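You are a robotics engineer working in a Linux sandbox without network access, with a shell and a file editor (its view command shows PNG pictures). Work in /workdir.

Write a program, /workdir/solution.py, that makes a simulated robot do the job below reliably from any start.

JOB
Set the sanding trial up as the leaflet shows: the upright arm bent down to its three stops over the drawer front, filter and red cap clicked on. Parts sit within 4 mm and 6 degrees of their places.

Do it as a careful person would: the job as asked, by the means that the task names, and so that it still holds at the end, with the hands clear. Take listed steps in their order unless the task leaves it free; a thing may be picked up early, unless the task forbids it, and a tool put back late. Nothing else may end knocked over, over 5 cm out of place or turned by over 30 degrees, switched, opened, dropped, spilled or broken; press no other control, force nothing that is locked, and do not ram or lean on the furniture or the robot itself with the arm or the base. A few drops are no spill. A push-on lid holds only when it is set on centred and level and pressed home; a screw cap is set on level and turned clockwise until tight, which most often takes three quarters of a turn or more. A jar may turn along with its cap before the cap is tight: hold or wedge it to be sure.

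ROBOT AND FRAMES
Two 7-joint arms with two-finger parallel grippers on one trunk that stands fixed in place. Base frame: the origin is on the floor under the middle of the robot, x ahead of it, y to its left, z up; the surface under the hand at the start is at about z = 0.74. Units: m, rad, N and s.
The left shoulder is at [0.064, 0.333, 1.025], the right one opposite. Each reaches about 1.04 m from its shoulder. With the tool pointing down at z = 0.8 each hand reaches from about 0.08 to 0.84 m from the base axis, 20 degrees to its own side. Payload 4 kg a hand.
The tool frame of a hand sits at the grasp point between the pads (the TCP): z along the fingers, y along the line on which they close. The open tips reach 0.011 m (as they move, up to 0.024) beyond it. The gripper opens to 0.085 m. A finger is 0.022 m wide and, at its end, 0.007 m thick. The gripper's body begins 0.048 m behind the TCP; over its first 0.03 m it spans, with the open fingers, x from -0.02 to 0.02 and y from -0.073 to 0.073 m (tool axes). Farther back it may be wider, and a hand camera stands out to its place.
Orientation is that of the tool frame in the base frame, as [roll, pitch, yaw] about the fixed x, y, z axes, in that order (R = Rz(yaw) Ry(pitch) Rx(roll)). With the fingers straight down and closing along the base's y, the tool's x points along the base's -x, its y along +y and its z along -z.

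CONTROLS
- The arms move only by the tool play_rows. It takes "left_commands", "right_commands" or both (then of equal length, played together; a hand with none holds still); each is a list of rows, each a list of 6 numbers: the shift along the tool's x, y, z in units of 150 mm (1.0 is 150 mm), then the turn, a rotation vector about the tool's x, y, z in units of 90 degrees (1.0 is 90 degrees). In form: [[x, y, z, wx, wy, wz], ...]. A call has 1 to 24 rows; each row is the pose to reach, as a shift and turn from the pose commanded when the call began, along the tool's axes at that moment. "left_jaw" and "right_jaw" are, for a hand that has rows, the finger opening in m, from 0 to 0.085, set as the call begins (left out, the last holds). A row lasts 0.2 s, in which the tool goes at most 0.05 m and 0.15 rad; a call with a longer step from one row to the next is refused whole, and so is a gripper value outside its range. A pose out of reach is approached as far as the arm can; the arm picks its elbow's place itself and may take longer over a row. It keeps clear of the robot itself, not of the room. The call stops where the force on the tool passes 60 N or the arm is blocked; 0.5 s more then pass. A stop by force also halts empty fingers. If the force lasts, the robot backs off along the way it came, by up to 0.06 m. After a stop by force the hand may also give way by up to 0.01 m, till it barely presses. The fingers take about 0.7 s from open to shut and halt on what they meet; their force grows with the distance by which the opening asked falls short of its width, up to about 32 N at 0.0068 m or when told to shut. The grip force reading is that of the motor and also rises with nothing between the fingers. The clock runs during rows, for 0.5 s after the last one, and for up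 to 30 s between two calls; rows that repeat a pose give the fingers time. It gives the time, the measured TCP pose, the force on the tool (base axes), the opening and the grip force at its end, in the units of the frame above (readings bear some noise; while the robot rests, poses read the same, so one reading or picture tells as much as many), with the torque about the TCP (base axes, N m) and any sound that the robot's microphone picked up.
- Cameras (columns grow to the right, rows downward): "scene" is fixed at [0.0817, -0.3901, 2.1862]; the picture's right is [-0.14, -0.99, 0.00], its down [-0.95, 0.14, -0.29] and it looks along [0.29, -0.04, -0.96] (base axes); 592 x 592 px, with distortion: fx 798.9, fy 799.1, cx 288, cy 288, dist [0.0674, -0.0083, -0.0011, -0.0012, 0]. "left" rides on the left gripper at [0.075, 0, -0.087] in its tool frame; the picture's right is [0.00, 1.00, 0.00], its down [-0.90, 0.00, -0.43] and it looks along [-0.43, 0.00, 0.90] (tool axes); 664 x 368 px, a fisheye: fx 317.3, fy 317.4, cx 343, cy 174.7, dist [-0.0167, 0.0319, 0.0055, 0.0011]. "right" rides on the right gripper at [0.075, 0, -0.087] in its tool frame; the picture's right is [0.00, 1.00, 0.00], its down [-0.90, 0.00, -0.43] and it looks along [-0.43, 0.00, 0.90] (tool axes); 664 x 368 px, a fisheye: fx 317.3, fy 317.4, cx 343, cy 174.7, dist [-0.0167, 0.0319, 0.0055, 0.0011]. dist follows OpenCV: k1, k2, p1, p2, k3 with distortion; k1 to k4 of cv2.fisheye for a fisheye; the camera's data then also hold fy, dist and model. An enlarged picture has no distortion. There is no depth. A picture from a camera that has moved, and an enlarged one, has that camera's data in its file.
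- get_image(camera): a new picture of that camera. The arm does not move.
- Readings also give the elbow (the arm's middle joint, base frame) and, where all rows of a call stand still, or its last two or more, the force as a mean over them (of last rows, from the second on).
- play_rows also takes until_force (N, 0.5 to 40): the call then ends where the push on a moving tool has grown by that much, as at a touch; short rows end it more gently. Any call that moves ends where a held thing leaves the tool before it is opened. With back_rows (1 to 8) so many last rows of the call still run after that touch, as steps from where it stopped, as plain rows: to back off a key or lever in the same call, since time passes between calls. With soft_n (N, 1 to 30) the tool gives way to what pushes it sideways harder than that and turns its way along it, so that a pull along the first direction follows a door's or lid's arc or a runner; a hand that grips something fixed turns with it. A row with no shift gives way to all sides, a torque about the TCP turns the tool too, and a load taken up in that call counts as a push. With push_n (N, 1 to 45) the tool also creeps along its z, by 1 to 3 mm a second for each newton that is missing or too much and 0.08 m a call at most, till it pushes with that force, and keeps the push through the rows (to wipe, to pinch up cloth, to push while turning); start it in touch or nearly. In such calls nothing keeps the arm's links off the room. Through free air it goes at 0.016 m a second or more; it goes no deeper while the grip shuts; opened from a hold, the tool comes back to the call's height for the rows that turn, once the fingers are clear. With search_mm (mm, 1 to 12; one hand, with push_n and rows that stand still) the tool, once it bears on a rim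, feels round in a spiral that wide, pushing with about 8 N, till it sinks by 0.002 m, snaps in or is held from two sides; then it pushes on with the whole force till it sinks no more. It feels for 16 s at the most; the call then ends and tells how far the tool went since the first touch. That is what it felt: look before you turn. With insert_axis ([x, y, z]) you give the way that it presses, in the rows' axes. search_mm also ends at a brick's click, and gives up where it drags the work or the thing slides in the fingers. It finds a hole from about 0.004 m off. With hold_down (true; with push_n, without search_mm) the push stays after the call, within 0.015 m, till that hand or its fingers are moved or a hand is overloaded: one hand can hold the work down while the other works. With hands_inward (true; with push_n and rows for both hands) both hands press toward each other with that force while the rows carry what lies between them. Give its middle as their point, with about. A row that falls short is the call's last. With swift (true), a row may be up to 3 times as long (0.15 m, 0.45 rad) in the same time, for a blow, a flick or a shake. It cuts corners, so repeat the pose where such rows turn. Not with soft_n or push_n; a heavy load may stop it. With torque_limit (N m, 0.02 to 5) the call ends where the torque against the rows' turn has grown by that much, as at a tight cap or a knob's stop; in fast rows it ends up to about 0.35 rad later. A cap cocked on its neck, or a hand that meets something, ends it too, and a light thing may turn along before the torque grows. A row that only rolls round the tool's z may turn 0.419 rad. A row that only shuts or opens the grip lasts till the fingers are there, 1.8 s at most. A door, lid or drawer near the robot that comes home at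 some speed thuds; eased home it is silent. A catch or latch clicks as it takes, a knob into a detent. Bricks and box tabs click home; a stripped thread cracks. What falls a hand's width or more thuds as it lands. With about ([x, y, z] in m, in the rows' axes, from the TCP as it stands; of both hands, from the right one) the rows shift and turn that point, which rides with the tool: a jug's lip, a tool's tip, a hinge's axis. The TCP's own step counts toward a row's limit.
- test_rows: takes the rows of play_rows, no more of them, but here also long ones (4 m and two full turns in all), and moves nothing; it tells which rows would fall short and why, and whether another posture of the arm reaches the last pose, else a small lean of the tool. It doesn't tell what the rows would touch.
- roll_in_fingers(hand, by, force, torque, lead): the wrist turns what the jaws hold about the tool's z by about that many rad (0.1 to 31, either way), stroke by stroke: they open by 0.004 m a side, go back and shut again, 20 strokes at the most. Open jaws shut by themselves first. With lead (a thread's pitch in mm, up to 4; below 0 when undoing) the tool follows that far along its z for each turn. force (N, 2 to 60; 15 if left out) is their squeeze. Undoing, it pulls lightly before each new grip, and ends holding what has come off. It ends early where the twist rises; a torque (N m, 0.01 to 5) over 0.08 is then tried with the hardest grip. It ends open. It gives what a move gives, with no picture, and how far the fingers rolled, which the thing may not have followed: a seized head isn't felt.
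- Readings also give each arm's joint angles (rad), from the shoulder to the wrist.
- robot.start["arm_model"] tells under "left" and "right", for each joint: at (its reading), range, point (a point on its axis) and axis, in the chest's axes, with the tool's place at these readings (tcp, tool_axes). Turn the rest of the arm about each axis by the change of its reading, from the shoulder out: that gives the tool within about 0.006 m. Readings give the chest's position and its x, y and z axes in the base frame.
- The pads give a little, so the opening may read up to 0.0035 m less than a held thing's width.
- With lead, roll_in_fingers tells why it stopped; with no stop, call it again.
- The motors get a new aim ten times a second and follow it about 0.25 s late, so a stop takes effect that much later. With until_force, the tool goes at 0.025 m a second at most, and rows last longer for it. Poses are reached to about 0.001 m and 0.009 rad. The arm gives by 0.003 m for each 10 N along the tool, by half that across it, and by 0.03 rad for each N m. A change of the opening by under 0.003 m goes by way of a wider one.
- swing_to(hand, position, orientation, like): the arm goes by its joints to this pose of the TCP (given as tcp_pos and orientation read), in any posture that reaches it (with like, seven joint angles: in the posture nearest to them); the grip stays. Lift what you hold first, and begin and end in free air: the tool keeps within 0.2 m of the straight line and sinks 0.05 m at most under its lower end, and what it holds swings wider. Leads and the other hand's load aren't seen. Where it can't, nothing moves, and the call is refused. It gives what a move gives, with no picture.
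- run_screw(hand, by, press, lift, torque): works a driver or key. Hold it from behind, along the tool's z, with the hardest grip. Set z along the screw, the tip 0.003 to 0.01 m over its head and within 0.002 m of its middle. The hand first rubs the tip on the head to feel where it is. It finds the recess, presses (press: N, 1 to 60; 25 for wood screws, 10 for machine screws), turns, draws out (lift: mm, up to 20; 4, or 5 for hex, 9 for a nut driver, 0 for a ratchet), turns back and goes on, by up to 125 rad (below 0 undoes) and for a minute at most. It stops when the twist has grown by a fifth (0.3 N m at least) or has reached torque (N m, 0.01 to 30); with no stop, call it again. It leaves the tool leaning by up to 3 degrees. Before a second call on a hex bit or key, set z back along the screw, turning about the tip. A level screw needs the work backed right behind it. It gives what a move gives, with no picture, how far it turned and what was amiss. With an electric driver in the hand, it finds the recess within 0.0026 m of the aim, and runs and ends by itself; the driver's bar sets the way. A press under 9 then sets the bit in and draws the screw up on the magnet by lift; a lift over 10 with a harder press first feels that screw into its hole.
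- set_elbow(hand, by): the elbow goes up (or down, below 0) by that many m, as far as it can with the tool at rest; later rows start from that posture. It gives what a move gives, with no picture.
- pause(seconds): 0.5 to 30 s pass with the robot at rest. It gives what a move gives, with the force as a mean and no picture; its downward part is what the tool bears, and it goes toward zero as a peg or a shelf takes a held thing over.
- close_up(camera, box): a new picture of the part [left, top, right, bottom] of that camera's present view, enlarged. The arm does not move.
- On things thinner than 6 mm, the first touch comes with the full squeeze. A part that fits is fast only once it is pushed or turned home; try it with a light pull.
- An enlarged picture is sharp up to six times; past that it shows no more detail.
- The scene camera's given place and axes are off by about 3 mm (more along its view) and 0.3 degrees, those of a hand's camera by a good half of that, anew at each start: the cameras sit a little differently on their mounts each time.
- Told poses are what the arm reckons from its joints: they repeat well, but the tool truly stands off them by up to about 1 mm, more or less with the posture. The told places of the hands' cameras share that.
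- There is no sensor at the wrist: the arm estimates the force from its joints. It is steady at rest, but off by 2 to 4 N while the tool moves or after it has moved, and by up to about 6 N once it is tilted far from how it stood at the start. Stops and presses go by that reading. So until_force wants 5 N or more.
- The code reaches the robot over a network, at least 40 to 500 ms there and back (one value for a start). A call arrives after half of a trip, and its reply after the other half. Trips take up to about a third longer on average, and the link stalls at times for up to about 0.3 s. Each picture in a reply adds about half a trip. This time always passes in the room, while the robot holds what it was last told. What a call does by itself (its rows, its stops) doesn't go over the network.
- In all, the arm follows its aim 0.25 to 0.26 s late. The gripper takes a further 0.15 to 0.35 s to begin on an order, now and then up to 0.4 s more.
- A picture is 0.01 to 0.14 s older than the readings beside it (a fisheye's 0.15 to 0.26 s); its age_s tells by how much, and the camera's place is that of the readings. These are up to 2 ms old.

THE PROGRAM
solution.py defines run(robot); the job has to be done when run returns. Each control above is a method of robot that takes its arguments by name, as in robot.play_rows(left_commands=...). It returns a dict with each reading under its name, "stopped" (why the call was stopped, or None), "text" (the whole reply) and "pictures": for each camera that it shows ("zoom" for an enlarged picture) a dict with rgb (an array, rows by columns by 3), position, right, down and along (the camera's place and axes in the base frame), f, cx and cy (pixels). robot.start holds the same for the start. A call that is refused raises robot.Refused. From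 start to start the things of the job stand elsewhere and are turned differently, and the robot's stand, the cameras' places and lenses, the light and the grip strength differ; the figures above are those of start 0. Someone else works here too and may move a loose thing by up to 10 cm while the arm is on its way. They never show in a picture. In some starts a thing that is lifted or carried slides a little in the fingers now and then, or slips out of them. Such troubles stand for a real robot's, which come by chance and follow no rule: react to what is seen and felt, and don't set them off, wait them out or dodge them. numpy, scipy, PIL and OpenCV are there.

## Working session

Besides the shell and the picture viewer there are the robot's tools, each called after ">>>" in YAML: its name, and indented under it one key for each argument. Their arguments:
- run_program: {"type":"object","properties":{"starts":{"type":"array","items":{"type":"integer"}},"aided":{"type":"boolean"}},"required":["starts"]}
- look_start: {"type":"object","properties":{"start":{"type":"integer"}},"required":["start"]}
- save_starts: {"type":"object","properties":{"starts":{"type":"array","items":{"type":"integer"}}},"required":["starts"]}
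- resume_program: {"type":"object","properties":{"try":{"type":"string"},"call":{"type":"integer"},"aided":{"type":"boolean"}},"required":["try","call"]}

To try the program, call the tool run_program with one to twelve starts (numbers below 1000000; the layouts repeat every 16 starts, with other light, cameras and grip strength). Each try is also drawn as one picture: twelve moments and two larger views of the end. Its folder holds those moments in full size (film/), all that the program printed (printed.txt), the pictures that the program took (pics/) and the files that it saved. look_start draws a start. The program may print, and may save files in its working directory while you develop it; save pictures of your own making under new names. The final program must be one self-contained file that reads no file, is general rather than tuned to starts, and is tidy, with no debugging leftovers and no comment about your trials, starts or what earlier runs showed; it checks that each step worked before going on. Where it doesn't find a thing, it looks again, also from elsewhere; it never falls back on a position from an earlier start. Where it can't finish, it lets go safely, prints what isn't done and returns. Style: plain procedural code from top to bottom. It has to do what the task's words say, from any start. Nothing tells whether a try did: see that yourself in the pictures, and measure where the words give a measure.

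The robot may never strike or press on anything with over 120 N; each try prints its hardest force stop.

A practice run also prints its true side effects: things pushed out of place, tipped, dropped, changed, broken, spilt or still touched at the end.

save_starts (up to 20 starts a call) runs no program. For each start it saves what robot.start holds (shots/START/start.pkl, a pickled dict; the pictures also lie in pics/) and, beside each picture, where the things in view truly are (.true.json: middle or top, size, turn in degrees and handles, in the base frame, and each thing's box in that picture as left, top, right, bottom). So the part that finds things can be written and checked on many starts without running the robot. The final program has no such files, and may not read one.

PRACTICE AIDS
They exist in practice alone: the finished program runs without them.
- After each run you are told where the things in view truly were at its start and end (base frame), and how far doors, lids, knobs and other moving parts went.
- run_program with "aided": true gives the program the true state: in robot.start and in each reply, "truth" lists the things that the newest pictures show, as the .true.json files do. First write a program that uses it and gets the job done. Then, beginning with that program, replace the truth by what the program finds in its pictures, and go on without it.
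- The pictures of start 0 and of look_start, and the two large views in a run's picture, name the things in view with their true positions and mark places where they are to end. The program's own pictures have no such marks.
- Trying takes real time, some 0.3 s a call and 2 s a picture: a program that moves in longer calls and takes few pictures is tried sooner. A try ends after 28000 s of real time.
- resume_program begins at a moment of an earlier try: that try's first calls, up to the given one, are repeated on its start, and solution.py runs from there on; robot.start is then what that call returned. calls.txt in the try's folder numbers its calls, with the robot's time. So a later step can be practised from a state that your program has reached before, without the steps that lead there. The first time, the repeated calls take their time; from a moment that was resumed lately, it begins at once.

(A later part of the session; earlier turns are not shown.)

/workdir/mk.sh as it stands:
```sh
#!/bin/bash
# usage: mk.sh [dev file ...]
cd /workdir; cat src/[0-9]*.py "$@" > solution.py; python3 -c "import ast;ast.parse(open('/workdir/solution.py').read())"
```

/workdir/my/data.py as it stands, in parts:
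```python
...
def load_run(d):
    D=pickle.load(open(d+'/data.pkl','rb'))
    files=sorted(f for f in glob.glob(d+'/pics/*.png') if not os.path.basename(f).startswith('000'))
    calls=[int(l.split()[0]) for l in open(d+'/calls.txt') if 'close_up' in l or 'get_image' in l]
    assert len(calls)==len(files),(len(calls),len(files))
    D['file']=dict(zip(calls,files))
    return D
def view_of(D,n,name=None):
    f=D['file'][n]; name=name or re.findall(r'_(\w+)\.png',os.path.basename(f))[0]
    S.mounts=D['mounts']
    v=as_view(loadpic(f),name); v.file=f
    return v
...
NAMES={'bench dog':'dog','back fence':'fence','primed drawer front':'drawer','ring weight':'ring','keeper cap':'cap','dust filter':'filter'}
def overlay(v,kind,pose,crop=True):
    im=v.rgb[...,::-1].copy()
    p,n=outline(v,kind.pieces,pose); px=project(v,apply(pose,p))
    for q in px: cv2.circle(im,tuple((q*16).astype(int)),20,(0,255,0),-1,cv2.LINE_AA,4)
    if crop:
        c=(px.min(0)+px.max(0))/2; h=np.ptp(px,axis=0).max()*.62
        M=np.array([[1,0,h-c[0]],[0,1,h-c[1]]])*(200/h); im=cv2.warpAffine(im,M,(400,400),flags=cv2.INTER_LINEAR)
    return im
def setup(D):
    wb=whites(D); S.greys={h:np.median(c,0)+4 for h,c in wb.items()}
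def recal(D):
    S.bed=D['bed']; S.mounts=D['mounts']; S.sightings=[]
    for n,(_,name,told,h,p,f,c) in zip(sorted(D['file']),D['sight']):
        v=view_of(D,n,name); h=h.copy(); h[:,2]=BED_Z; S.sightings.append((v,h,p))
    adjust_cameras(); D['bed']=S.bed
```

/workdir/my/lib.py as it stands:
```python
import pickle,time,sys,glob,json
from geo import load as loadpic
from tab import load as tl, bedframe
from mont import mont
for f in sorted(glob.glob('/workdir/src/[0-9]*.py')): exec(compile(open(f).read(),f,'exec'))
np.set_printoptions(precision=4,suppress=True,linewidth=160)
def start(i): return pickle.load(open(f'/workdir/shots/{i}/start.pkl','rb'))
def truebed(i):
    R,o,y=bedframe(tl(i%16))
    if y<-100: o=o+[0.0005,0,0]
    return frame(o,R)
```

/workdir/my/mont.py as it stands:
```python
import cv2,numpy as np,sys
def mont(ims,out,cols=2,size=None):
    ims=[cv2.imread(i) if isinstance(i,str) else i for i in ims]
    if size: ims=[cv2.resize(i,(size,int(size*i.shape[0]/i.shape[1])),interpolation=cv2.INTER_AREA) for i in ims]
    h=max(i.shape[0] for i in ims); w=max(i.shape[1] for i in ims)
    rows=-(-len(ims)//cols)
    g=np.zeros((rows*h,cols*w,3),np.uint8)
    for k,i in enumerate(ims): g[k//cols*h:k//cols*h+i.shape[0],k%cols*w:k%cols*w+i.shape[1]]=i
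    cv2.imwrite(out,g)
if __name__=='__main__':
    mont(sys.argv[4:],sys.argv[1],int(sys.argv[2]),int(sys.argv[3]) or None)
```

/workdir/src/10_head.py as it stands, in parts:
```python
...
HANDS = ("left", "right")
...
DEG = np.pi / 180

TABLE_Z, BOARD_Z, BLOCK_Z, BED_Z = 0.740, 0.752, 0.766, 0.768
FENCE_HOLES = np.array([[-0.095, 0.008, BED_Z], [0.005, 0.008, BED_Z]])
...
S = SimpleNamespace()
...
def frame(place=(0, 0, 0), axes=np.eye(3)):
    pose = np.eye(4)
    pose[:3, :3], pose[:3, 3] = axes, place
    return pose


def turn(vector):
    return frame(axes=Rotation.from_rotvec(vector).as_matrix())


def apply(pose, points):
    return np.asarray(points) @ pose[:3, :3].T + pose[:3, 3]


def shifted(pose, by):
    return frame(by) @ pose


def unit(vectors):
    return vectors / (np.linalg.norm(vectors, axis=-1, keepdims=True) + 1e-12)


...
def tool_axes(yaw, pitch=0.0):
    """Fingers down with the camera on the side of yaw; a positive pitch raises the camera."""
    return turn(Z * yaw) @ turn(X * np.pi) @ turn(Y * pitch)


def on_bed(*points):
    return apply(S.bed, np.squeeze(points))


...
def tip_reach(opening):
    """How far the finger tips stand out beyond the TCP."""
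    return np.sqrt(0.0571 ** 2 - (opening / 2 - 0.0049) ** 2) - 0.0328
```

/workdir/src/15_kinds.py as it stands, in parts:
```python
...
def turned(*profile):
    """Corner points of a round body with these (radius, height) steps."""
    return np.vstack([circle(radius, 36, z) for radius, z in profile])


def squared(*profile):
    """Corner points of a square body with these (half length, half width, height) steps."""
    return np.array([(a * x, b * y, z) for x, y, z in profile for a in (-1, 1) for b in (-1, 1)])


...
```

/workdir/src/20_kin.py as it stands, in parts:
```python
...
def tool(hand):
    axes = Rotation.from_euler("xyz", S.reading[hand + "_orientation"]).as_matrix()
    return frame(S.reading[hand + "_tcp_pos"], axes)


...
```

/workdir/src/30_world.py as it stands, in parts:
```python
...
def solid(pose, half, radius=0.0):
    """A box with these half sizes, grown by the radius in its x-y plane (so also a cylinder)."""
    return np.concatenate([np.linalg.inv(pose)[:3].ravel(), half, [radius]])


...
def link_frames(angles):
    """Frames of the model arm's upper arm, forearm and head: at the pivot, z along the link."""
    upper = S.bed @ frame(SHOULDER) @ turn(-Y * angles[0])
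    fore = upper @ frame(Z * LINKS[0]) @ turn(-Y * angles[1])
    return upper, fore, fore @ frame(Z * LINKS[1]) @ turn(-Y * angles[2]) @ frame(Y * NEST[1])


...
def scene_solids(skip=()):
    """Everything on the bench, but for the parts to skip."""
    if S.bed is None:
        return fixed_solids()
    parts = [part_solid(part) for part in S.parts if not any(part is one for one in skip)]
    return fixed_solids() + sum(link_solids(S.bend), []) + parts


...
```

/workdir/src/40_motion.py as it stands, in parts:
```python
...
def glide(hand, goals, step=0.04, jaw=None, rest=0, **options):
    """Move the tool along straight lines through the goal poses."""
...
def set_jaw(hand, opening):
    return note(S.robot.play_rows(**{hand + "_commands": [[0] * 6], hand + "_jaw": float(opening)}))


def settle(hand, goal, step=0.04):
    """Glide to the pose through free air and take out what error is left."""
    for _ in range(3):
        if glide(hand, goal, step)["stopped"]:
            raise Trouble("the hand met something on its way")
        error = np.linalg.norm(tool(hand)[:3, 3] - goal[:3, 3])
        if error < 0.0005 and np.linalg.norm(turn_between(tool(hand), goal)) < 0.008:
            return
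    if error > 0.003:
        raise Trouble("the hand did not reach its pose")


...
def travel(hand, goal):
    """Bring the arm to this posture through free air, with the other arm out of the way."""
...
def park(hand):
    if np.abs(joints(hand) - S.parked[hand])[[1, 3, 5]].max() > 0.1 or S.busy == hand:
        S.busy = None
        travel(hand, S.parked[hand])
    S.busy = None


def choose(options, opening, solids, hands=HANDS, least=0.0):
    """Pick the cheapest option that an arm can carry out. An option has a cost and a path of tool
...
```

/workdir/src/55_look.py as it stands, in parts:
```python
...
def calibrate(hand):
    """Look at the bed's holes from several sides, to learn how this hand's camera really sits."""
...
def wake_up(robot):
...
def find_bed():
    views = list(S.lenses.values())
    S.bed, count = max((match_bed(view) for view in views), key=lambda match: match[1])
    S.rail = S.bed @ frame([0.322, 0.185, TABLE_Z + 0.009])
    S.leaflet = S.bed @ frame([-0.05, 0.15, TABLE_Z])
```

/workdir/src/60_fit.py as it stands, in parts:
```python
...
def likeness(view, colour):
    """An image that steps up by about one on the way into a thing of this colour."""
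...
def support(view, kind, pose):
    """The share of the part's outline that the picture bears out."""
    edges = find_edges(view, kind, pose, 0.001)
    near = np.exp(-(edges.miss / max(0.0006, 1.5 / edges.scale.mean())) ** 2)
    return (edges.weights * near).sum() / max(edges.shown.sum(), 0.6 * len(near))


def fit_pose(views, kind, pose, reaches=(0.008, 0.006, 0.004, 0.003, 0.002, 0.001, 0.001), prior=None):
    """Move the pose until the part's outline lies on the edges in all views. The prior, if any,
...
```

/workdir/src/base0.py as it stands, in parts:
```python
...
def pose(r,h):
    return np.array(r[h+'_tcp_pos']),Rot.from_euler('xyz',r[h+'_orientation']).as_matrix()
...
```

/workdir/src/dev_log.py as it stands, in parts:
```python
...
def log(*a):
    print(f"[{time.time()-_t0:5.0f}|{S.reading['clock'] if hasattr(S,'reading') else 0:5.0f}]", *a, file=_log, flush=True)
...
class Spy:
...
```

View /workdir/my/b.png

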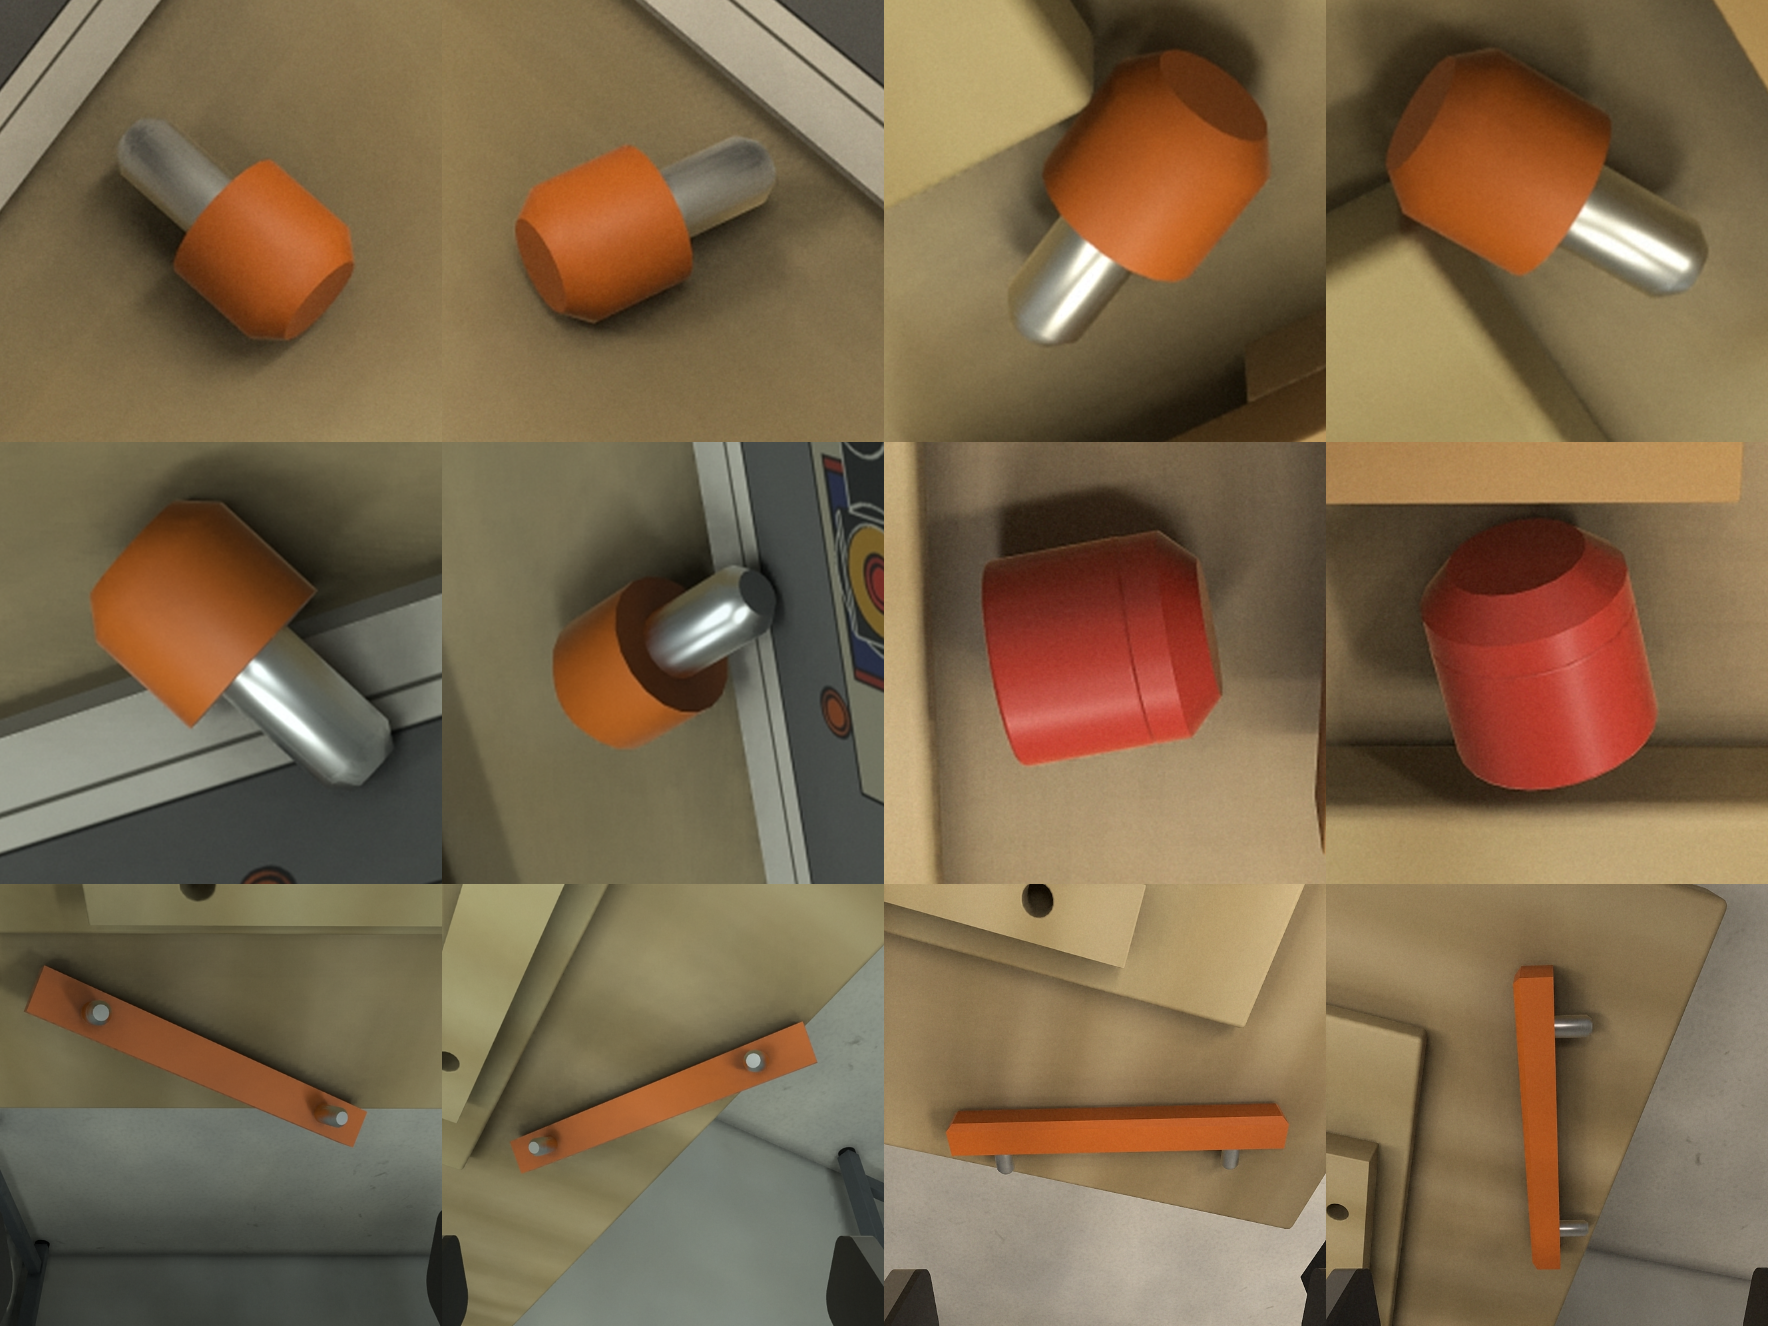

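```bash
cd /workdir && sed -i 's/0.740, 0.752, 0.766, 0.768/0.740, 0.752, 0.766, 0.770/' src/10_head.py && cat > my/t12.py <<'E'
import sys,itertools; sys.path.insert(0,'my')
exec(open('my/lib.py').read()); exec(open('my/data.py').read())
items=[]
for s in (0,2,9,10,14,15):
    D=load_run(f'runs/007_start{s}'); recal(D); setup(D)
    for t,ns in D['parts']:
        vs=[view_of(D,n,h) for n,h in ns]; name=NAMES[t['name']]
        for v in vs: likeness(v,KINDS[name].colour)
        items.append((s,name,t,vs))
def shape(name,p):
    if name=='dog': r,h,c,d=p; return [turned((r,0),(r,h-c),(r-d,h))]
    if name=='cap': r,h,c,d=p; return [turned((r,0),(r,h-c),(r-d,h))]
    if name=='fence': l,r,h,c,d,e=p; return [squared((l,r,0),(l,r,h-c),(l-e,r-d,h))]
    if name=='ring': r,h=p; return [turned((r,0),(r,h))]
    if name=='filter': r,h,r2,h2=p; return [turned((r,.05-h),(r,.05)),turned((r2,0),(r2,h2))]
P0=dict(dog=[8,14,3,3],cap=[9,18,3.5,3.5],fence=[70,8,14,3,3,0],ring=[18,12],filter=[15.5,5,15.5,11])
for name,p in P0.items():
    k=KINDS[name]; p=np.array(p,float); k.pieces=shape(name,p*1e-3); cur=[]
    for s,n,t,vs in items:
        if n!=name: continue
        c=np.array(t['centre']); tilt=t['tilt']*DEG
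        if name=='fence': axes=[turn(Z*t['yaw']*DEG)@turn(X*sg*tilt) for sg in (1,-1)]+[turn(Z*t['yaw']*DEG)]*(tilt<1)
        else: axes=[turn(Z*y*DEG)@turn(X*tilt) for y in range(0,360,45)]
        ps=[fit_pose(vs,k,frame(c)@A@frame(-Z*(0 if name in('dog','fence') else k.height/2))) for A in axes]
        cur.append([s,t,vs,max(ps,key=lambda q:sum(support(v,k,q) for v in vs))])
    def val(p):
        k.pieces=shape(name,p*1e-3)
        return np.mean([support(v,k,q) for s,t,vs,q0 in cur for q in [fit_pose(vs,k,q0,(.002,.001,.001))] for v in vs])
    b=val(p)
    for st in (.5,.5,.25,.25):
        for i in range(len(p)):
            for sg in (1,-1):
                q=p.copy(); q[i]+=sg*st; w=val(q)
                if w>b: b,p=w,q; break
    print(name,p,b); val(p)
    for s,t,vs,q in cur:
        q=fit_pose(vs,k,q,(.002,.001,.001)); cc=apply(q,Z*(0 if name in('dog','fence') else k.height/2))
        print('   ',s,'%.2f'%np.mean([support(v,k,q) for v in vs]),np.round((cc-t['centre'])*1e3,1),'%.1f'%np.degrees(np.arccos(q[2,2])),t['tilt'])
E
python3 my/t12.py
```

```text
dog [ 8.   14.    3.25  2.25] 0.9378442202177912
    0 0.94 [-0.9  1.8  0.8] 0.3 0
    2 0.97 [-0.   0.4  0.9] 0.1 0
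    9 0.96 [-0.9  0.2  0.1] 90.2 90
    9 0.99 [-0.2  0.2  0.4] 0.3 0
    10 0.94 [ 0.5  0.1 -0.3] 1.0 0
    14 0.69 [ 2.1 -0.4  0.2] 115.5 119
    14 0.98 [ 2.3 -1.7 -0.4] 0.5 0
    15 0.98 [ 0.7 -1.4 -0.5] 89.5 90
    15 0.99 [ 0.6 -1.7 -0.3] 0.2 0
cap [ 8.75 18.5   3.25  3.25] 0.8044543458265968
    0 0.66 [0.1 0.4 0.1] 176.9 180
    2 0.67 [ 0.  -0.6  0.9] 179.5 180
    9 0.87 [-0.2  0.   0.5] 1.4 0
    10 0.77 [ 0.6 -0.3  0. ] 89.0 89
    14 0.96 [ 2.4 -1.1  0.5] 0.5 0
    15 0.91 [ 0.8 -1.6  0.1] 0.8 0
fence [70.5   8.25 14.    2.5   3.    1.  ] 0.8070130891903852
    0 0.71 [-3.1 -0.3  1.2] 12.1 0
    2 0.89 [-0.2  0.3 -0.3] 89.2 90
    9 0.93 [-0.3  0.9 -0.9] 10.6 11
    10 0.85 [ 1.  -0.9  0.7] 84.8 90
    14 0.51 [10.   2.7 -1.1] 133.1 135
    15 0.95 [ 1.6 -0.9 -0.9] 8.1 8
ring [18.   11.25] 0.8047556101713429
    0 0.80 [-0.2  0.8  0.3] 1.9 0
    0 0.82 [-0.4  1.1  0.2] 40.5 41
    2 0.85 [0.5 0.7 0.8] 22.1 23
    2 0.73 [-0.1 -0.3  0.3] 22.3 21
    9 0.84 [-0.3  0.4  0.9] 0.9 0
    9 0.83 [0.3 0.7 0. ] 2.7 0
    10 0.84 [ 0.4 -0.5  0.3] 1.3 0
    10 0.86 [ 0.6 -0.2  0.2] 1.5 0
    14 0.51 [-1.5 -1.2  0.6] 2.3 0
    14 0.87 [ 2.1 -1.   0.4] 0.4 0
    15 0.86 [ 1.1 -1.4  0.4] 1.4 0
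    15 0.83 [ 0.2 -1.3 -0.4] 1.2 0
filter [15.    5.5  15.5  10.75] 0.6830688029504793
    0 0.61 [-0.1  1.  -0.6] 0.3 0
    2 0.71 [0.6 0.1 0.4] 0.3 0
    9 0.67 [-0.1  0.6 -0. ] 0.3 0
    10 0.70 [1.2 0.6 1. ] 0.4 0
    14 0.71 [ 2.6 -0.8  0.4] 0.2 0
    15 0.70 [ 0.9 -1.5 -0.3] 0.1 0
```

```bash
cd /workdir && cat > my/t13.py <<'E'
exec(open('my/t12.py').read().split('P0=')[0])
P0=dict(dog=[8,14,3,2.3],cap=[9,18,3.25,3.25],fence=[70,8,14,3,3,0],ring=[18,12])
ims=[]
for s,name,t,vs in items:
    if (s,name) not in ((14,'dog'),(0,'fence'),(14,'fence'),(14,'ring'),(10,'fence')): continue
    k=KINDS[name]; k.pieces=shape(name,np.array(P0[name])*1e-3)
    c=np.array(t['centre']); tilt=t['tilt']*DEG
    if name=='fence': axes=[turn(Z*t['yaw']*DEG)@turn(X*sg*tilt) for sg in (1,-1)]
    else: axes=[turn(Z*y*DEG)@turn(X*tilt) for y in range(0,360,45)]
    ps=[fit_pose(vs,k,frame(c)@A@frame(-Z*(0 if name in('dog','fence') else k.height/2))) for A in axes]
    q=max(ps,key=lambda q:sum(support(v,k,q) for v in vs))
    sup=[support(v,k,q) for v in vs]
    if min(sup)>.85: continue
    print(s,name,np.round(sup,2),[v.file[-12:] for v in vs],'angle',np.degrees(np.arccos(unit(vs[0].pose[:3,3]-c)@unit(vs[1].pose[:3,3]-c))))
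    for v in vs:
        q1=fit_pose([v],k,q); print('   single %.2f'%support(v,k,q1),(q1-q)[:3,3]@v.pose[:3,:3]*1e3)
        ims.append(overlay(v,k,q))
mont(ims,'my/b.png',4)
E
python3 my/t13.py; grep -n "close_up" -B1 runs/007_start14/log.txt | cut -c1-150 | sed -n 13,60p
```

```text
0 fence [0.65 0.55] ['053_zoom.png', '057_zoom.png'] angle 41.218319912480496
   single 0.88 [-1.1051  0.04   -5.0545]
   single 0.87 [ 0.4629  1.0955 -4.6002]
14 dog [0.68 0.71] ['042_zoom.png', '045_zoom.png'] angle 42.8343398397674
   single 0.95 [ 0.4618 -0.9158  3.5024]
   single 0.80 [-0.0926 -0.3969  4.8698]
14 fence [0.53 0.57] ['057_zoom.png', '061_zoom.png'] angle 41.04181427969549
   single 0.92 [-0.2391  0.3688  0.5807]
   single 0.93 [-1.5149 -1.7355 -2.0402]
14 ring [0.73 0.27] ['070_zoom.png', '076_zoom.png'] angle 75.10653754205609
   single 0.85 [-1.0461 -0.1294  1.2775]
   single 0.89 [-1.7825 -0.2775  4.4038]
14 ring [0.86 0.85] ['079_zoom.png', '081_zoom.png'] angle 37.28252687991225
   single 0.89 [ 0.0477 -0.0501  2.2855]
   single 0.88 [-0.0023 -0.2118  3.0874]
34-[  111|   94] #32 swing_to right [ 0.656 -0.549  0.936] q [-0.35  0.88 -0.    0.84  0.    1.42  0.88] dq 0.01   1.0s
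35:[  113|   96] #33 close_up right   {'6.44 times; it has an f, cx and cy of its own': ''} 1.5s
--
37-[  120|  100] #35 swing_to right [ 0.327 -0.621  0.878] q [-0.86  0.55  0.    1.73 -0.04  1.07 -0.16] dq 0.03   3.4s
38:[  121|  103] #36 close_up right   {'6.43 times; it has an f, cx and cy of its own': ''} 1.6s
39-[  125|  103] #37 swing_to right [ 0.286 -0.61   0.878] q [-1.07  0.36  0.    2.06 -0.31  0.75 -1.31] dq 0.05   3.5s
40:[  127|  108] #38 close_up right   {'6.42 times; it has an f, cx and cy of its own': ''} 1.9s
--
43-[  135|  113] #41 swing_to right [ 0.784 -0.24   0.869] q [-0.01  0.95 -0.    1.02 -0.39  0.9  -2.15] dq 0.01   2.8s
44:[  137|  116] #42 close_up right   {'2.92 times; it has an f, cx and cy of its own': ''} 2.2s
--
46-[  142|  121] #44 swing_to right [ 0.77  -0.186  0.869] q [ 0.15  0.92 -0.32  1.13 -2.47 -0.84 -0.95] dq 0.04   2.3s
47:[  144|  125] #45 close_up right   {'2.53 times; it has an f, cx and cy of its own': ''} 2.0s
48-[  147|  125] #46 swing_to right [ 0.661 -0.258  0.885] q [ 0.02  0.79 -0.36  1.28 -2.64 -1.05 -1.3 ] dq 0.02   1.9s
49:[  148|  127] #47 close_up right   {'3.12 times; it has an f, cx and cy of its own': ''} 1.5s
50-[  152|  127] #48 swing_to right [ 0.661 -0.3    0.885] q [-0.39  0.84 -0.71  1.33 -2.69 -0.98  0.47] dq 0.04   4.0s
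51:[  154|  134] #49 close_up right   {'3.11 times; it has an f, cx and cy of its own': ''} 2.3s
--
53-[  162|  137] #51 swing_to right [ 0.32  -0.406  0.87 ] q [-0.66  0.37 -0.74  2.24 -2.56 -0.84 -2.59] dq 0.05   4.9s
54:[  164|  144] #52 close_up right   {'6.43 times; it has an f, cx and cy of its own': ''} 2.1s
--
58-[  180|  157] #56 swing_to right [ 0.29  -0.485  0.861] q [-0.96  0.43  0.    2.15 -0.42  0.9  -0.54] dq 0.02   1.7s
59:[  182|  159] #57 close_up right   {'6.43 times; it has an f, cx and cy of its own': ''} 1.9s
60-[  184|  159] #58 swing_to right [ 0.354 -0.643  0.882] q [-0.96  0.53  0.    1.75 -0.23  0.97 -1.  ] dq 0.03   2.0s
61:[  187|  162] #59 close_up right   {'6.43 times; it has an f, cx and cy of its own': ''} 2.9s
62-[  190|  162] #60 swing_to right [ 0.396 -0.665  0.873] q [-0.84  0.87  0.    1.17 -0.09  1.53 -0.18] dq 0.01   2.9s
63:[  192|  166] #61 close_up right   {'6.44 times; it has an f, cx and cy of its own': ''} 2.2s
64-[  194|  166] #62 swing_to right [ 0.454 -0.727  0.885] q [-0.82  0.88  0.    1.02 -0.05  1.44 -0.22] dq 0.03   1.8s
65:[  197|  168] #63 close_up right   {'6.43 times; it has an f, cx and cy of its own': ''} 2.8s
66-[  202|  168] #64 swing_to right [ 0.413 -0.716  0.885] q [-0.96  0.64 -0.    1.52 -0.25  0.98 -1.52] dq 0.05   4.8s
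67:[  205|  173] #65 close_up right   {'6.43 times; it has an f, cx and cy of its own': ''} 3.5s
68-[  207|  173] #66 swing_to right [ 0.446 -0.654  0.901] q [-0.83  0.6   0.    1.54 -0.25  1.03 -1.4 ] dq 0.01   1.5s
69:[  209|  175] #67 close_up right   {'6.43 times; it has an f, cx and cy of its own': ''} 2.4s
70-[  213|  175] #68 swing_to right [ 0.482 -0.659  0.901] q [-0.71  0.8   0.    1.14 -0.07  1.4  -0.32] dq 0.01   3.8s
71:[  216|  179] #69 close_up right   {'6.43 times; it has an f, cx and cy of its own': ''} 2.1s
```

View /workdir/my/b.png

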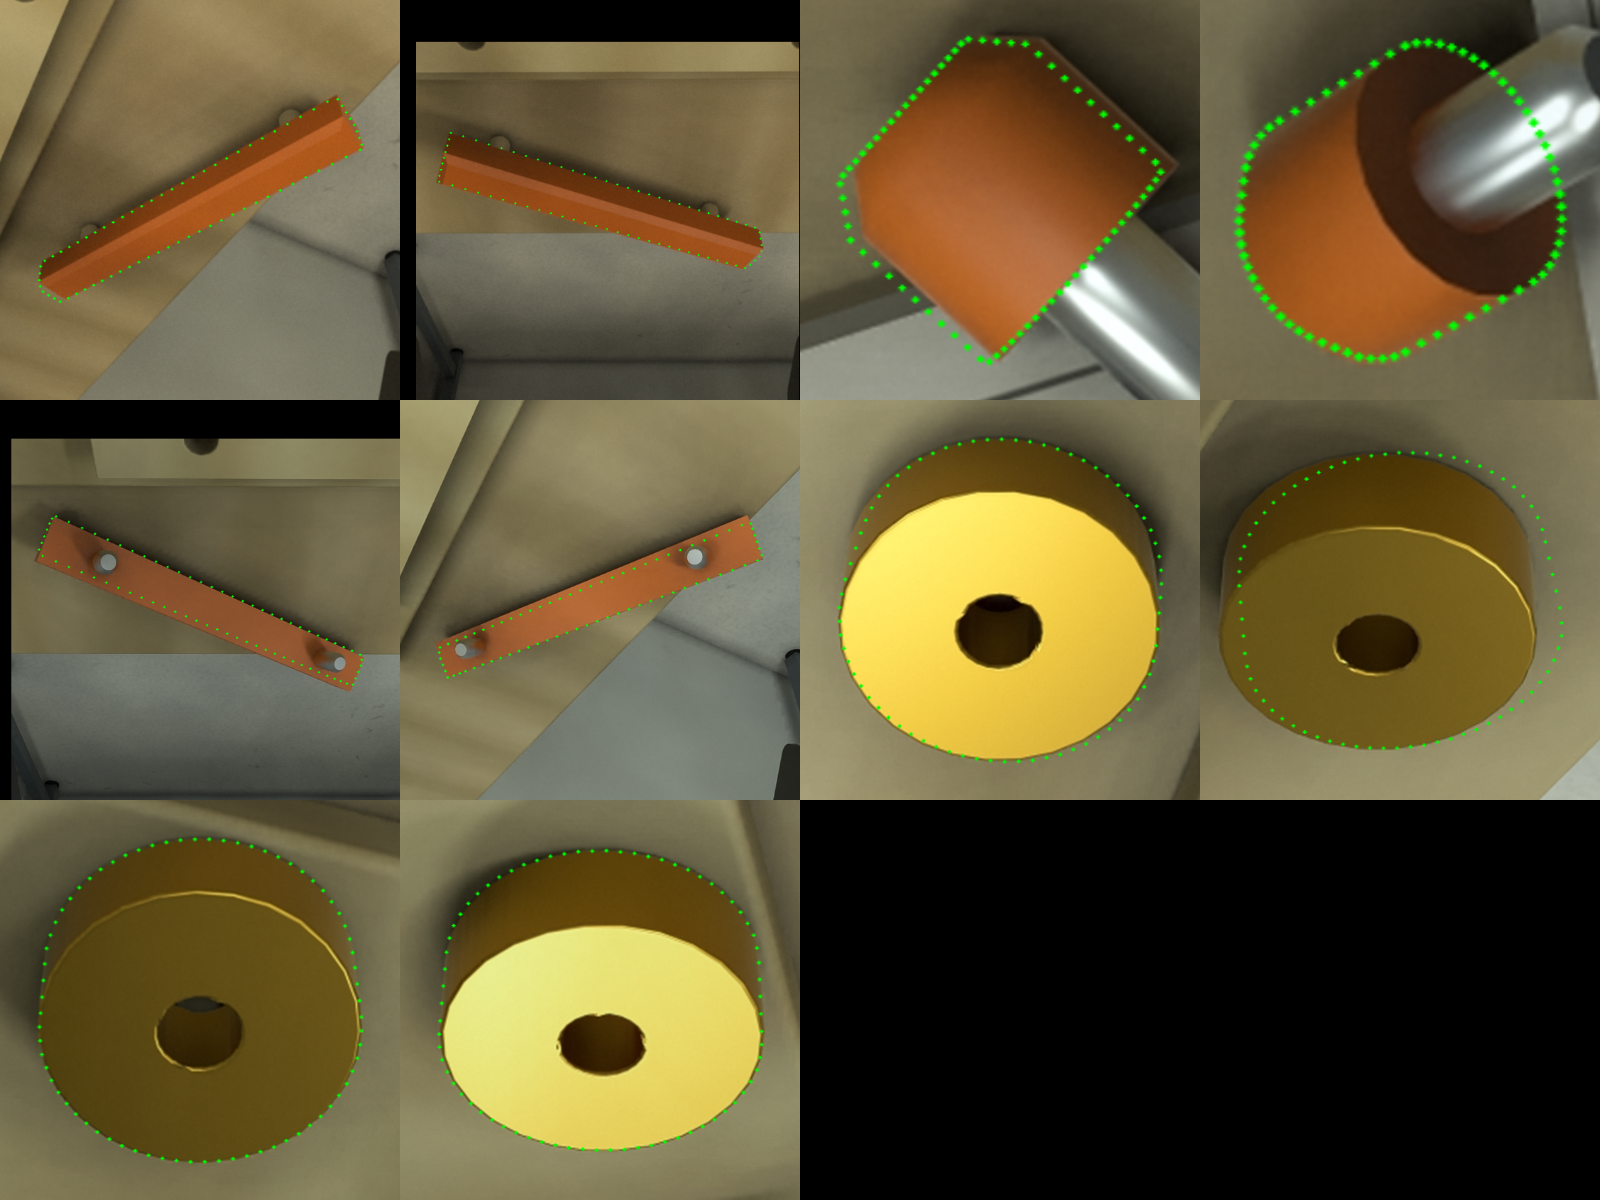

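```bash
cd /workdir
cat > src/dev_push.py <<'E'
def part_solid(p): return solid(frame(p.pos),[0,0,0.03],0.02)
def angles():
    r=S.robot.get_image(camera='scene')
    a={t['name']:t['now'] for t in r['truth'] if 'now' in t}
    return a
def go(path,opening=0.0,solids=None,hands=None):
    ch=choose(path,opening,solids if solids is not None else scene_solids(),hands or S.hands,least=-1)
    travel(ch.hand,ch.posture); set_jaw(ch.hand,opening); return ch
def run(robot):
    wake_up(Spy(robot)); find_bed()
    S.hands=HANDS
    for h in HANDS: park(h)
    S.hands=['right']; calibrate('right')
    log('bed',S.bed[:3,3],S.mounts['right'][:3,3])
    for spot,z in (((-0.045,-0.03),BED_Z),((-0.02,0.116),BOARD_Z),((-0.15,-0.165),TABLE_Z)):
        for pitch in ((0,45,-45) if z==BED_Z else (0,)):
            opts=[]
            for yaw in np.arange(0,360,90)*DEG:
                A=frame(axes=S.bed[:3,:3])@tool_axes(yaw,pitch*DEG)
                low=min(apply(A,[x,0,tip_reach(0)])[2] for x in (-.011,.011))
                p=on_bed([*spot,z])-Z*low
                opts.append(SimpleNamespace(cost=0,path=[shifted(A,p+Z*.05),shifted(A,p+Z*.004)]))
            ch=go(opts); settle(ch.hand,ch.path[1])
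            f0=np.array(S.reading['right_force'])
            r=glide(ch.hand,shifted(ch.path[1],-Z*.012),step=.001,until_force=6)
            log('TOUCH',z,pitch,'dz',(tool('right')[2,3]-ch.path[1][2,3]+.004)*1e3,'F',np.array(r['right_force'])-f0, r['text'][:600] if pitch==0 and z==BED_Z else '')
            glide(ch.hand,ch.path[0])
    # pushes
    for name,pt in (('pad',[0.122+0.04,-0.03,1.162]),('wrist',[0.122+0.023,0.065,1.072]),('elbow',[0.122+0.025,0.021,0.947])):
        a=angles(); S.bend=np.radians([a['upper arm link'],a['forearm link'],a['sander head']]); log(name,a)
        j=dict(pad=2,wrist=1,elbow=0)[name]; L=link_frames(S.bend)[j]
        loc=[[0.025,0.021,0.145],[0.023,0.065,0.125],[0.04,0,0.09]][j]
        opts=[]
        for yaw,pitch in ((0,-60),(180,60),(0,-80),(180,80),(0,-45),(180,45)):
            A=frame(axes=L[:3,:3])@tool_axes(yaw*DEG,pitch*DEG)
            if A[:3,2]@L[:3,0]>0: A=frame(axes=L[:3,:3])@tool_axes(yaw*DEG,-pitch*DEG)
            c=min([apply(A,[x,0,tip_reach(0)]) for x in (-.011,.011)],key=lambda c:c@L[:3,0])
            p=apply(L,loc)-c
            opts.append(SimpleNamespace(cost=0,path=[shifted(A,p+L[:3,0]*.05),shifted(A,p+L[:3,0]*.006)]))
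        ch=go(opts); settle(ch.hand,ch.path[1]); f0=np.array(S.reading['right_force'])
        for k in range(1,6):
            r=glide(ch.hand,shifted(ch.path[1],-L[:3,0]*.006*k),step=.002,until_force=30)
            log('PUSH',name,k,(np.array(r['right_force'])-f0)@S.bed[:3,:3],angles())
        glide(ch.hand,ch.path[0])
    log('end',angles())
E
./mk.sh src/dev_log.py src/dev_push.py
```

```text
(no output)
```

>>> run_program:
  starts: [3]
  aided: true

```text
start 3: the program crashed; ended at 99 s after 39 calls; force stops 0; side effects: none; picture: runs/008_start3/film.png
truly, at the start (base frame, m): bench dog middle [0.633, -0.098, 0.754], turned 109.0 degrees; bench dog middle [0.338, 0.067, 0.754], turned 100.0 degrees; bench dog middle [0.344, 0.033, 0.754], turned -15.0 degrees; bench dog middle [0.632, -0.049, 0.754], turned 72.0 degrees; back fence middle [0.543, 0.42, 0.767], turned -28.0 degrees; primed drawer front middle [0.48, 0.335, 0.761], turned 0.0 degrees; ring weight middle [0.39, -0.217, 0.746], turned -29.0 degrees; ring weight middle [0.483, -0.204, 0.746], turned -137.0 degrees; keeper cap middle [0.588, -0.117, 0.761], turned -90.0 degrees; dust filter middle [0.578, -0.067, 0.777], turned -90.0 degrees; sander head middle [0.451, -0.004, 1.117], turned to -0.0 degrees (shut 0.0, open 70.0); forearm link middle [0.539, -0.002, 1.015], turned to -0.0 degrees (shut 0.0, open 90.0); upper arm link middle [0.501, -0.002, 0.874], turned to -0.0 degrees (shut 0.0, open 20.0); trial bed middle [0.48, 0.12, 0.788], turned -90.0 degrees; trial arm kit board middle [0.48, 0.145, 0.753], turned -90.0 degrees; leaflet middle [0.744, 0.22, 0.873], turned -85.0 degrees
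truly, at the end (base frame, m): bench dog middle [0.633, -0.098, 0.754], turned 109.0 degrees; bench dog middle [0.338, 0.067, 0.754], turned 100.0 degrees; bench dog middle [0.344, 0.033, 0.754], turned -15.0 degrees; bench dog middle [0.632, -0.049, 0.754], turned 72.0 degrees; back fence middle [0.543, 0.42, 0.767], turned -28.0 degrees; primed drawer front middle [0.48, 0.335, 0.761], turned 0.0 degrees; ring weight middle [0.39, -0.217, 0.746], turned -29.0 degrees; ring weight middle [0.483, -0.204, 0.746], turned -137.0 degrees; dust filter middle [0.578, -0.067, 0.777], turned -90.0 degrees; trial arm kit board middle [0.48, 0.145, 0.753], turned -90.0 degrees; trial bed middle [0.48, 0.12, 0.788], turned -90.0 degrees; upper arm link middle [0.501, -0.002, 0.874], turned to -0.0 degrees (shut 0.0, open 20.0); forearm link middle [0.539, -0.002, 1.015], turned to -0.0 degrees (shut 0.0, open 90.0); leaflet middle [0.744, 0.22, 0.873], turned -85.0 degrees; sander head middle [0.451, -0.004, 1.117], turned to -0.0 degrees (shut 0.0, open 70.0); door rail middle [0.665, -0.202, 0.749], turned 0.0 degrees
truly, parts that move: sander head turns from 0 (shut) to 70 (open) degrees: -0 at the start, -0 to -0 on the way, -0 at the end; forearm link turns from 0 (shut) to 90 (open) degrees: -0 at the start, -0 to -0 on the way, -0 at the end; upper arm link turns from 0 (shut) to 20 (open) degrees: -0 at the start, -0 to -0 on the way, -0 at the end
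Traceback (most recent call last):
  File "solution.py", line 980, in run
    ch=go(opts); settle(ch.hand,ch.path[1])
  File "solution.py", line 965, in go
    travel(ch.hand,ch.posture); set_jaw(ch.hand,opening); return ch
           ^^^^^^^
AttributeError: 'NoneType' object has no attribute 'hand'
```

```bash
cd /workdir && sed -n '/bed \[/,$p' runs/008_start3/log.txt | cut -c1-900 | grep -v swing_to
```

```text
[   81|   54] bed [0.4788 0.1203 0.    ] [-0.0032 -0.     -0.0015]
[   97|   63] #21 play_rows right n1 {'right_jaw': 0.0} at [-0.0448 -0.03    0.8439] F [0.2, -0.1, -0.5] open 0.0 grip 25.5   2.7s
[  100|   64] #22 play_rows right n2 {} at [-0.0457 -0.0298  0.7983] F [0.7, 0.1, 0.6] open 0.0 grip 25.4   2.6s
[  101|   66] #23 play_rows right n1 {} at [-0.0445 -0.0303  0.7984] F [0.7, 1.0, 0.7] open 0.0 grip 25.1   1.4s
[  102|   66] #24 play_rows right n1 {} at [-0.0451 -0.0298  0.7977] F [0.6, 0.7, 0.3] open 0.0 grip 25.7   1.3s
[  107|   67] #25 play_rows right n12 {'until_force': 6} at [-0.0449 -0.0295  0.7935] F [2.4, 1.1, 1.1] open 0.0 grip 25.2 stopped in row 10 (right hand): the force on the tool changed by as much as was asked; the commanded pose now lies on the row's line, as far along as the tool got  4.9s
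[  107|   70] TOUCH 0.77 0 dz -0.5893663174408904 F [1.8 0.4 0.8] clock: 69.7
left_tcp_pos: [0.22, 0.5801, 1.2403]
left_orientation: [3.14, 0.0, 0.96]
left_force: [0.5, 0.2, 1.0]
left_moment: [-0.07, 0.08, 0.07]
left_opening: 0.0852
left_finger_force: 0.1
left_joint angles: [-0.808, -0.005, 0.199, 1.237, 0.0, 1.909, 0.047]
left_elbow: [0.055, 0.333, 1.4461]
right_tcp_pos: [0.4494, 0.1652, 0.7935]
right_orientation: [3.138, -0.004, -0.003]
right_force: [2.4, 1.1, 1.1]
right_moment: [-0.12, 0.34, -0.02]
right_opening: 0.0
right_finger_force: 25.2
right_joint angles: [1.143, 1.04, 0.557, 1.084, -0.518, 1.148, -0.611]
right_elbow: [0.2172, -0.001, 1.235]
right j
[  110|   70] #26 play_rows right n2 {} at [-0.045  -0.0305  0.844 ] F [0.5, 1.2, -0.1] open 0.0 grip 25.8   2.8s
[  123|   77] #29 play_rows right n1 {'right_jaw': 0.0} at [-0.0452 -0.03    0.8454] F [1.6, 0.5, 2.3] open 0.0 grip 25.6   1.2s
[  124|   78] #30 play_rows right n2 {} at [-0.0449 -0.0296  0.7987] F [1.4, -0.3, 2.5] open 0.0 grip 25.7   1.5s
[  128|   79] #31 play_rows right n12 {'until_force': 6} at [-0.0447 -0.03    0.7942] F [1.5, 0.0, 2.7] open 0.0 grip 28.8 stopped in row 9 (right hand): the force on the tool changed by as much as was asked; the commanded pose now lies on the row's line, as far along as the tool got  4.2s
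[  128|   81] TOUCH 0.77 45 dz -0.611928870601245 F [0.1 0.3 0.2] 
[  131|   81] #32 play_rows right n2 {} at [-0.045  -0.0296  0.8441] F [1.7, -0.1, 2.0] open 0.0 grip 25.7   3.0s
[  150|   92] #34 play_rows right n1 {'right_jaw': 0.0} at [-0.045  -0.0299  0.8446] F [2.7, -0.7, 1.3] open 0.0 grip 26.3   2.2s
[  152|   93] #35 play_rows right n2 {} at [-0.0449 -0.0297  0.7999] F [1.0, 0.6, 2.9] open 0.0 grip 25.2   1.8s
[  153|   94] #36 play_rows right n1 {} at [-0.0453 -0.0301  0.7982] F [2.3, 0.3, 2.3] open 0.0 grip 25.3   1.3s
[  154|   94] #37 play_rows right n1 {} at [-0.0452 -0.0304  0.7992] F [2.2, -0.2, 2.5] open 0.0 grip 26.1   1.5s
[  159|   95] #38 play_rows right n13 {'until_force': 6} at [-0.0455 -0.03    0.7942] F [1.3, -0.6, 4.8] open 0.0 grip 28.8 stopped in row 8 (right hand): the force on the tool changed by as much as was asked; the commanded pose now lies on the row's line, as far along as the tool got  4.3s
[  159|   98] TOUCH 0.77 -45 dz -0.611928870601245 F [-0.9 -0.4  2.3] 
[  161|   98] #39 play_rows right n2 {} at [-0.044  -0.0301  0.8448] F [1.7, 0.4, 1.7] open 0.0 grip 25.6   2.9s
```

```bash
cd /workdir && sed -i 's/if error < 0.0005 and np.linalg.norm(turn_between(tool(hand), goal)) < 0.008/if error < 0.0008 and np.linalg.norm(turn_between(tool(hand), goal)) < 0.012/' src/40_motion.py && sed -i 's/for spot,z in (((-0.045,-0.03),BED_Z),((-0.02,0.116),BOARD_Z),((-0.15,-0.165),TABLE_Z)):/for spot,z in ():/' src/dev_push.py && ./mk.sh src/dev_log.py src/dev_push.py
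```

```text
(no output)
```

>>> run_program:
  starts: [3]
  aided: true

```text
start 3: the program ran to its end; ended at 104 s after 69 calls; force stops 0; side effects: none; picture: runs/009_start3/film.png
truly, at the start (base frame, m): bench dog middle [0.633, -0.098, 0.754], turned 109.0 degrees; bench dog middle [0.338, 0.067, 0.754], turned 100.0 degrees; bench dog middle [0.344, 0.033, 0.754], turned -15.0 degrees; bench dog middle [0.632, -0.049, 0.754], turned 72.0 degrees; back fence middle [0.543, 0.42, 0.767], turned -28.0 degrees; primed drawer front middle [0.48, 0.335, 0.761], turned 0.0 degrees; ring weight middle [0.39, -0.217, 0.746], turned -29.0 degrees; ring weight middle [0.483, -0.204, 0.746], turned -137.0 degrees; keeper cap middle [0.588, -0.117, 0.761], turned -90.0 degrees; dust filter middle [0.578, -0.067, 0.777], turned -90.0 degrees; sander head middle [0.451, -0.004, 1.117], turned to -0.0 degrees (shut 0.0, open 70.0); forearm link middle [0.539, -0.002, 1.015], turned to -0.0 degrees (shut 0.0, open 90.0); upper arm link middle [0.501, -0.002, 0.874], turned to -0.0 degrees (shut 0.0, open 20.0); trial bed middle [0.48, 0.12, 0.788], turned -90.0 degrees; trial arm kit board middle [0.48, 0.145, 0.753], turned -90.0 degrees; leaflet middle [0.744, 0.22, 0.873], turned -85.0 degrees
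truly, at the end (base frame, m): bench dog middle [0.633, -0.098, 0.754], turned 109.0 degrees; bench dog middle [0.338, 0.067, 0.754], turned 100.0 degrees; bench dog middle [0.344, 0.033, 0.754], turned -15.0 degrees; bench dog middle [0.632, -0.049, 0.754], turned 72.0 degrees; back fence middle [0.543, 0.42, 0.767], turned -28.0 degrees; primed drawer front middle [0.48, 0.335, 0.761], turned 0.0 degrees; ring weight middle [0.39, -0.217, 0.746], turned -29.0 degrees; ring weight middle [0.483, -0.204, 0.746], turned -137.0 degrees; keeper cap middle [0.588, -0.117, 0.761], turned -90.0 degrees; dust filter middle [0.578, -0.067, 0.777], turned -90.0 degrees; upper arm link middle [0.501, 0.017, 0.872], turned to 15.1 degrees (shut 0.0, open 20.0); forearm link middle [0.538, 0.054, 1.007], turned to 0.3 degrees (shut 0.0, open 90.0); sander head middle [0.451, 0.079, 1.107], turned to 0.1 degrees (shut 0.0, open 70.0); trial bed middle [0.48, 0.12, 0.788], turned -90.0 degrees; door rail middle [0.665, -0.202, 0.749], turned 0.0 degrees; trial arm kit board middle [0.48, 0.145, 0.753], turned -90.0 degrees
truly, parts that move: sander head turns from 0 (shut) to 70 (open) degrees: -0 at the start, -0 to 0.4 on the way, 0.1 at the end; forearm link turns from 0 (shut) to 90 (open) degrees: -0 at the start, -0 to 0.3 on the way, 0.3 at the end; upper arm link turns from 0 (shut) to 20 (open) degrees: -0 at the start, -0 to 15.1 on the way, 15.1 at the end
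```

```bash
cd /workdir && sed -n '/bed \[/,$p' runs/009_start3/log.txt | cut -c1-200 | grep -E "PUSH|pad|wrist|elbow|end|stopped"
```

```text
[  101|   55] pad {'upper arm link': -0.0, 'forearm link': -0.0, 'sander head': -0.0}
[  126|   70] PUSH pad 1 [0.5999 0.1007 0.6   ] {'sander head': -0.0, 'forearm link': -0.0, 'upper arm link': -0.0}
[  131|   72] PUSH pad 2 [2.7995 0.4033 1.    ] {'sander head': 0.0, 'forearm link': 0.0, 'upper arm link': 0.1}
[  136|   73] PUSH pad 3 [1.8994 0.5022 0.3   ] {'sander head': 0.2, 'forearm link': 0.1, 'upper arm link': 1.0}
[  141|   75] PUSH pad 4 [ 1.7007 -0.598   1.4   ] {'sander head': 0.3, 'forearm link': 0.1, 'upper arm link': 1.8}
[  146|   76] PUSH pad 5 [ 2.5003 -0.2971 -0.4   ] {'sander head': 0.4, 'forearm link': 0.2, 'upper arm link': 2.7}
[  151|   77] wrist {'sander head': -0.0, 'forearm link': 0.0, 'upper arm link': 2.6}
[  159|   83] PUSH wrist 1 [-0.4995 -0.4006  0.5   ] {'forearm link': 0.0, 'sander head': -0.0, 'upper arm link': 2.6}
[  162|   85] PUSH wrist 2 [ 2.4979  1.8029 -0.5   ] {'forearm link': 0.0, 'sander head': 0.0, 'upper arm link': 3.2}
[  166|   86] PUSH wrist 3 [1.799  0.9021 0.    ] {'forearm link': 0.1, 'sander head': 0.0, 'upper arm link': 4.7}
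[  169|   88] PUSH wrist 4 [ 2.6013 -1.097  -0.3   ] {'forearm link': 0.2, 'sander head': 0.0, 'upper arm link': 6.0}
[  173|   89] PUSH wrist 5 [ 2.2005 -0.3974  0.4   ] {'forearm link': 0.2, 'sander head': 0.0, 'upper arm link': 7.2}
[  176|   90] elbow {'forearm link': 0.2, 'sander head': 0.0, 'upper arm link': 7.2}
[  187|   97] PUSH elbow 1 [ 0.8005 -0.3991 -1.    ] {'forearm link': 0.2, 'upper arm link': 7.2, 'sander head': 0.0}
[  190|   98] PUSH elbow 2 [ 3.1009 -0.7964 -0.9   ] {'forearm link': 0.2, 'upper arm link': 7.3, 'sander head': 0.0}
[  195|  100] PUSH elbow 3 [3.5996 0.3042 0.4   ] {'forearm link': 0.2, 'upper arm link': 10.2, 'sander head': 0.0}
[  199|  101] PUSH elbow 4 [ 3.1998  0.2037 -1.    ] {'forearm link': 0.3, 'upper arm link': 12.8, 'sander head': 0.0}
[  204|  102] PUSH elbow 5 [ 1.7991  0.8021 -1.8   ] {'forearm link': 0.3, 'upper arm link': 15.1, 'sander head': 0.1}
[  207|  104] end {'upper arm link': 15.1, 'forearm link': 0.3, 'sander head': 0.1}
```

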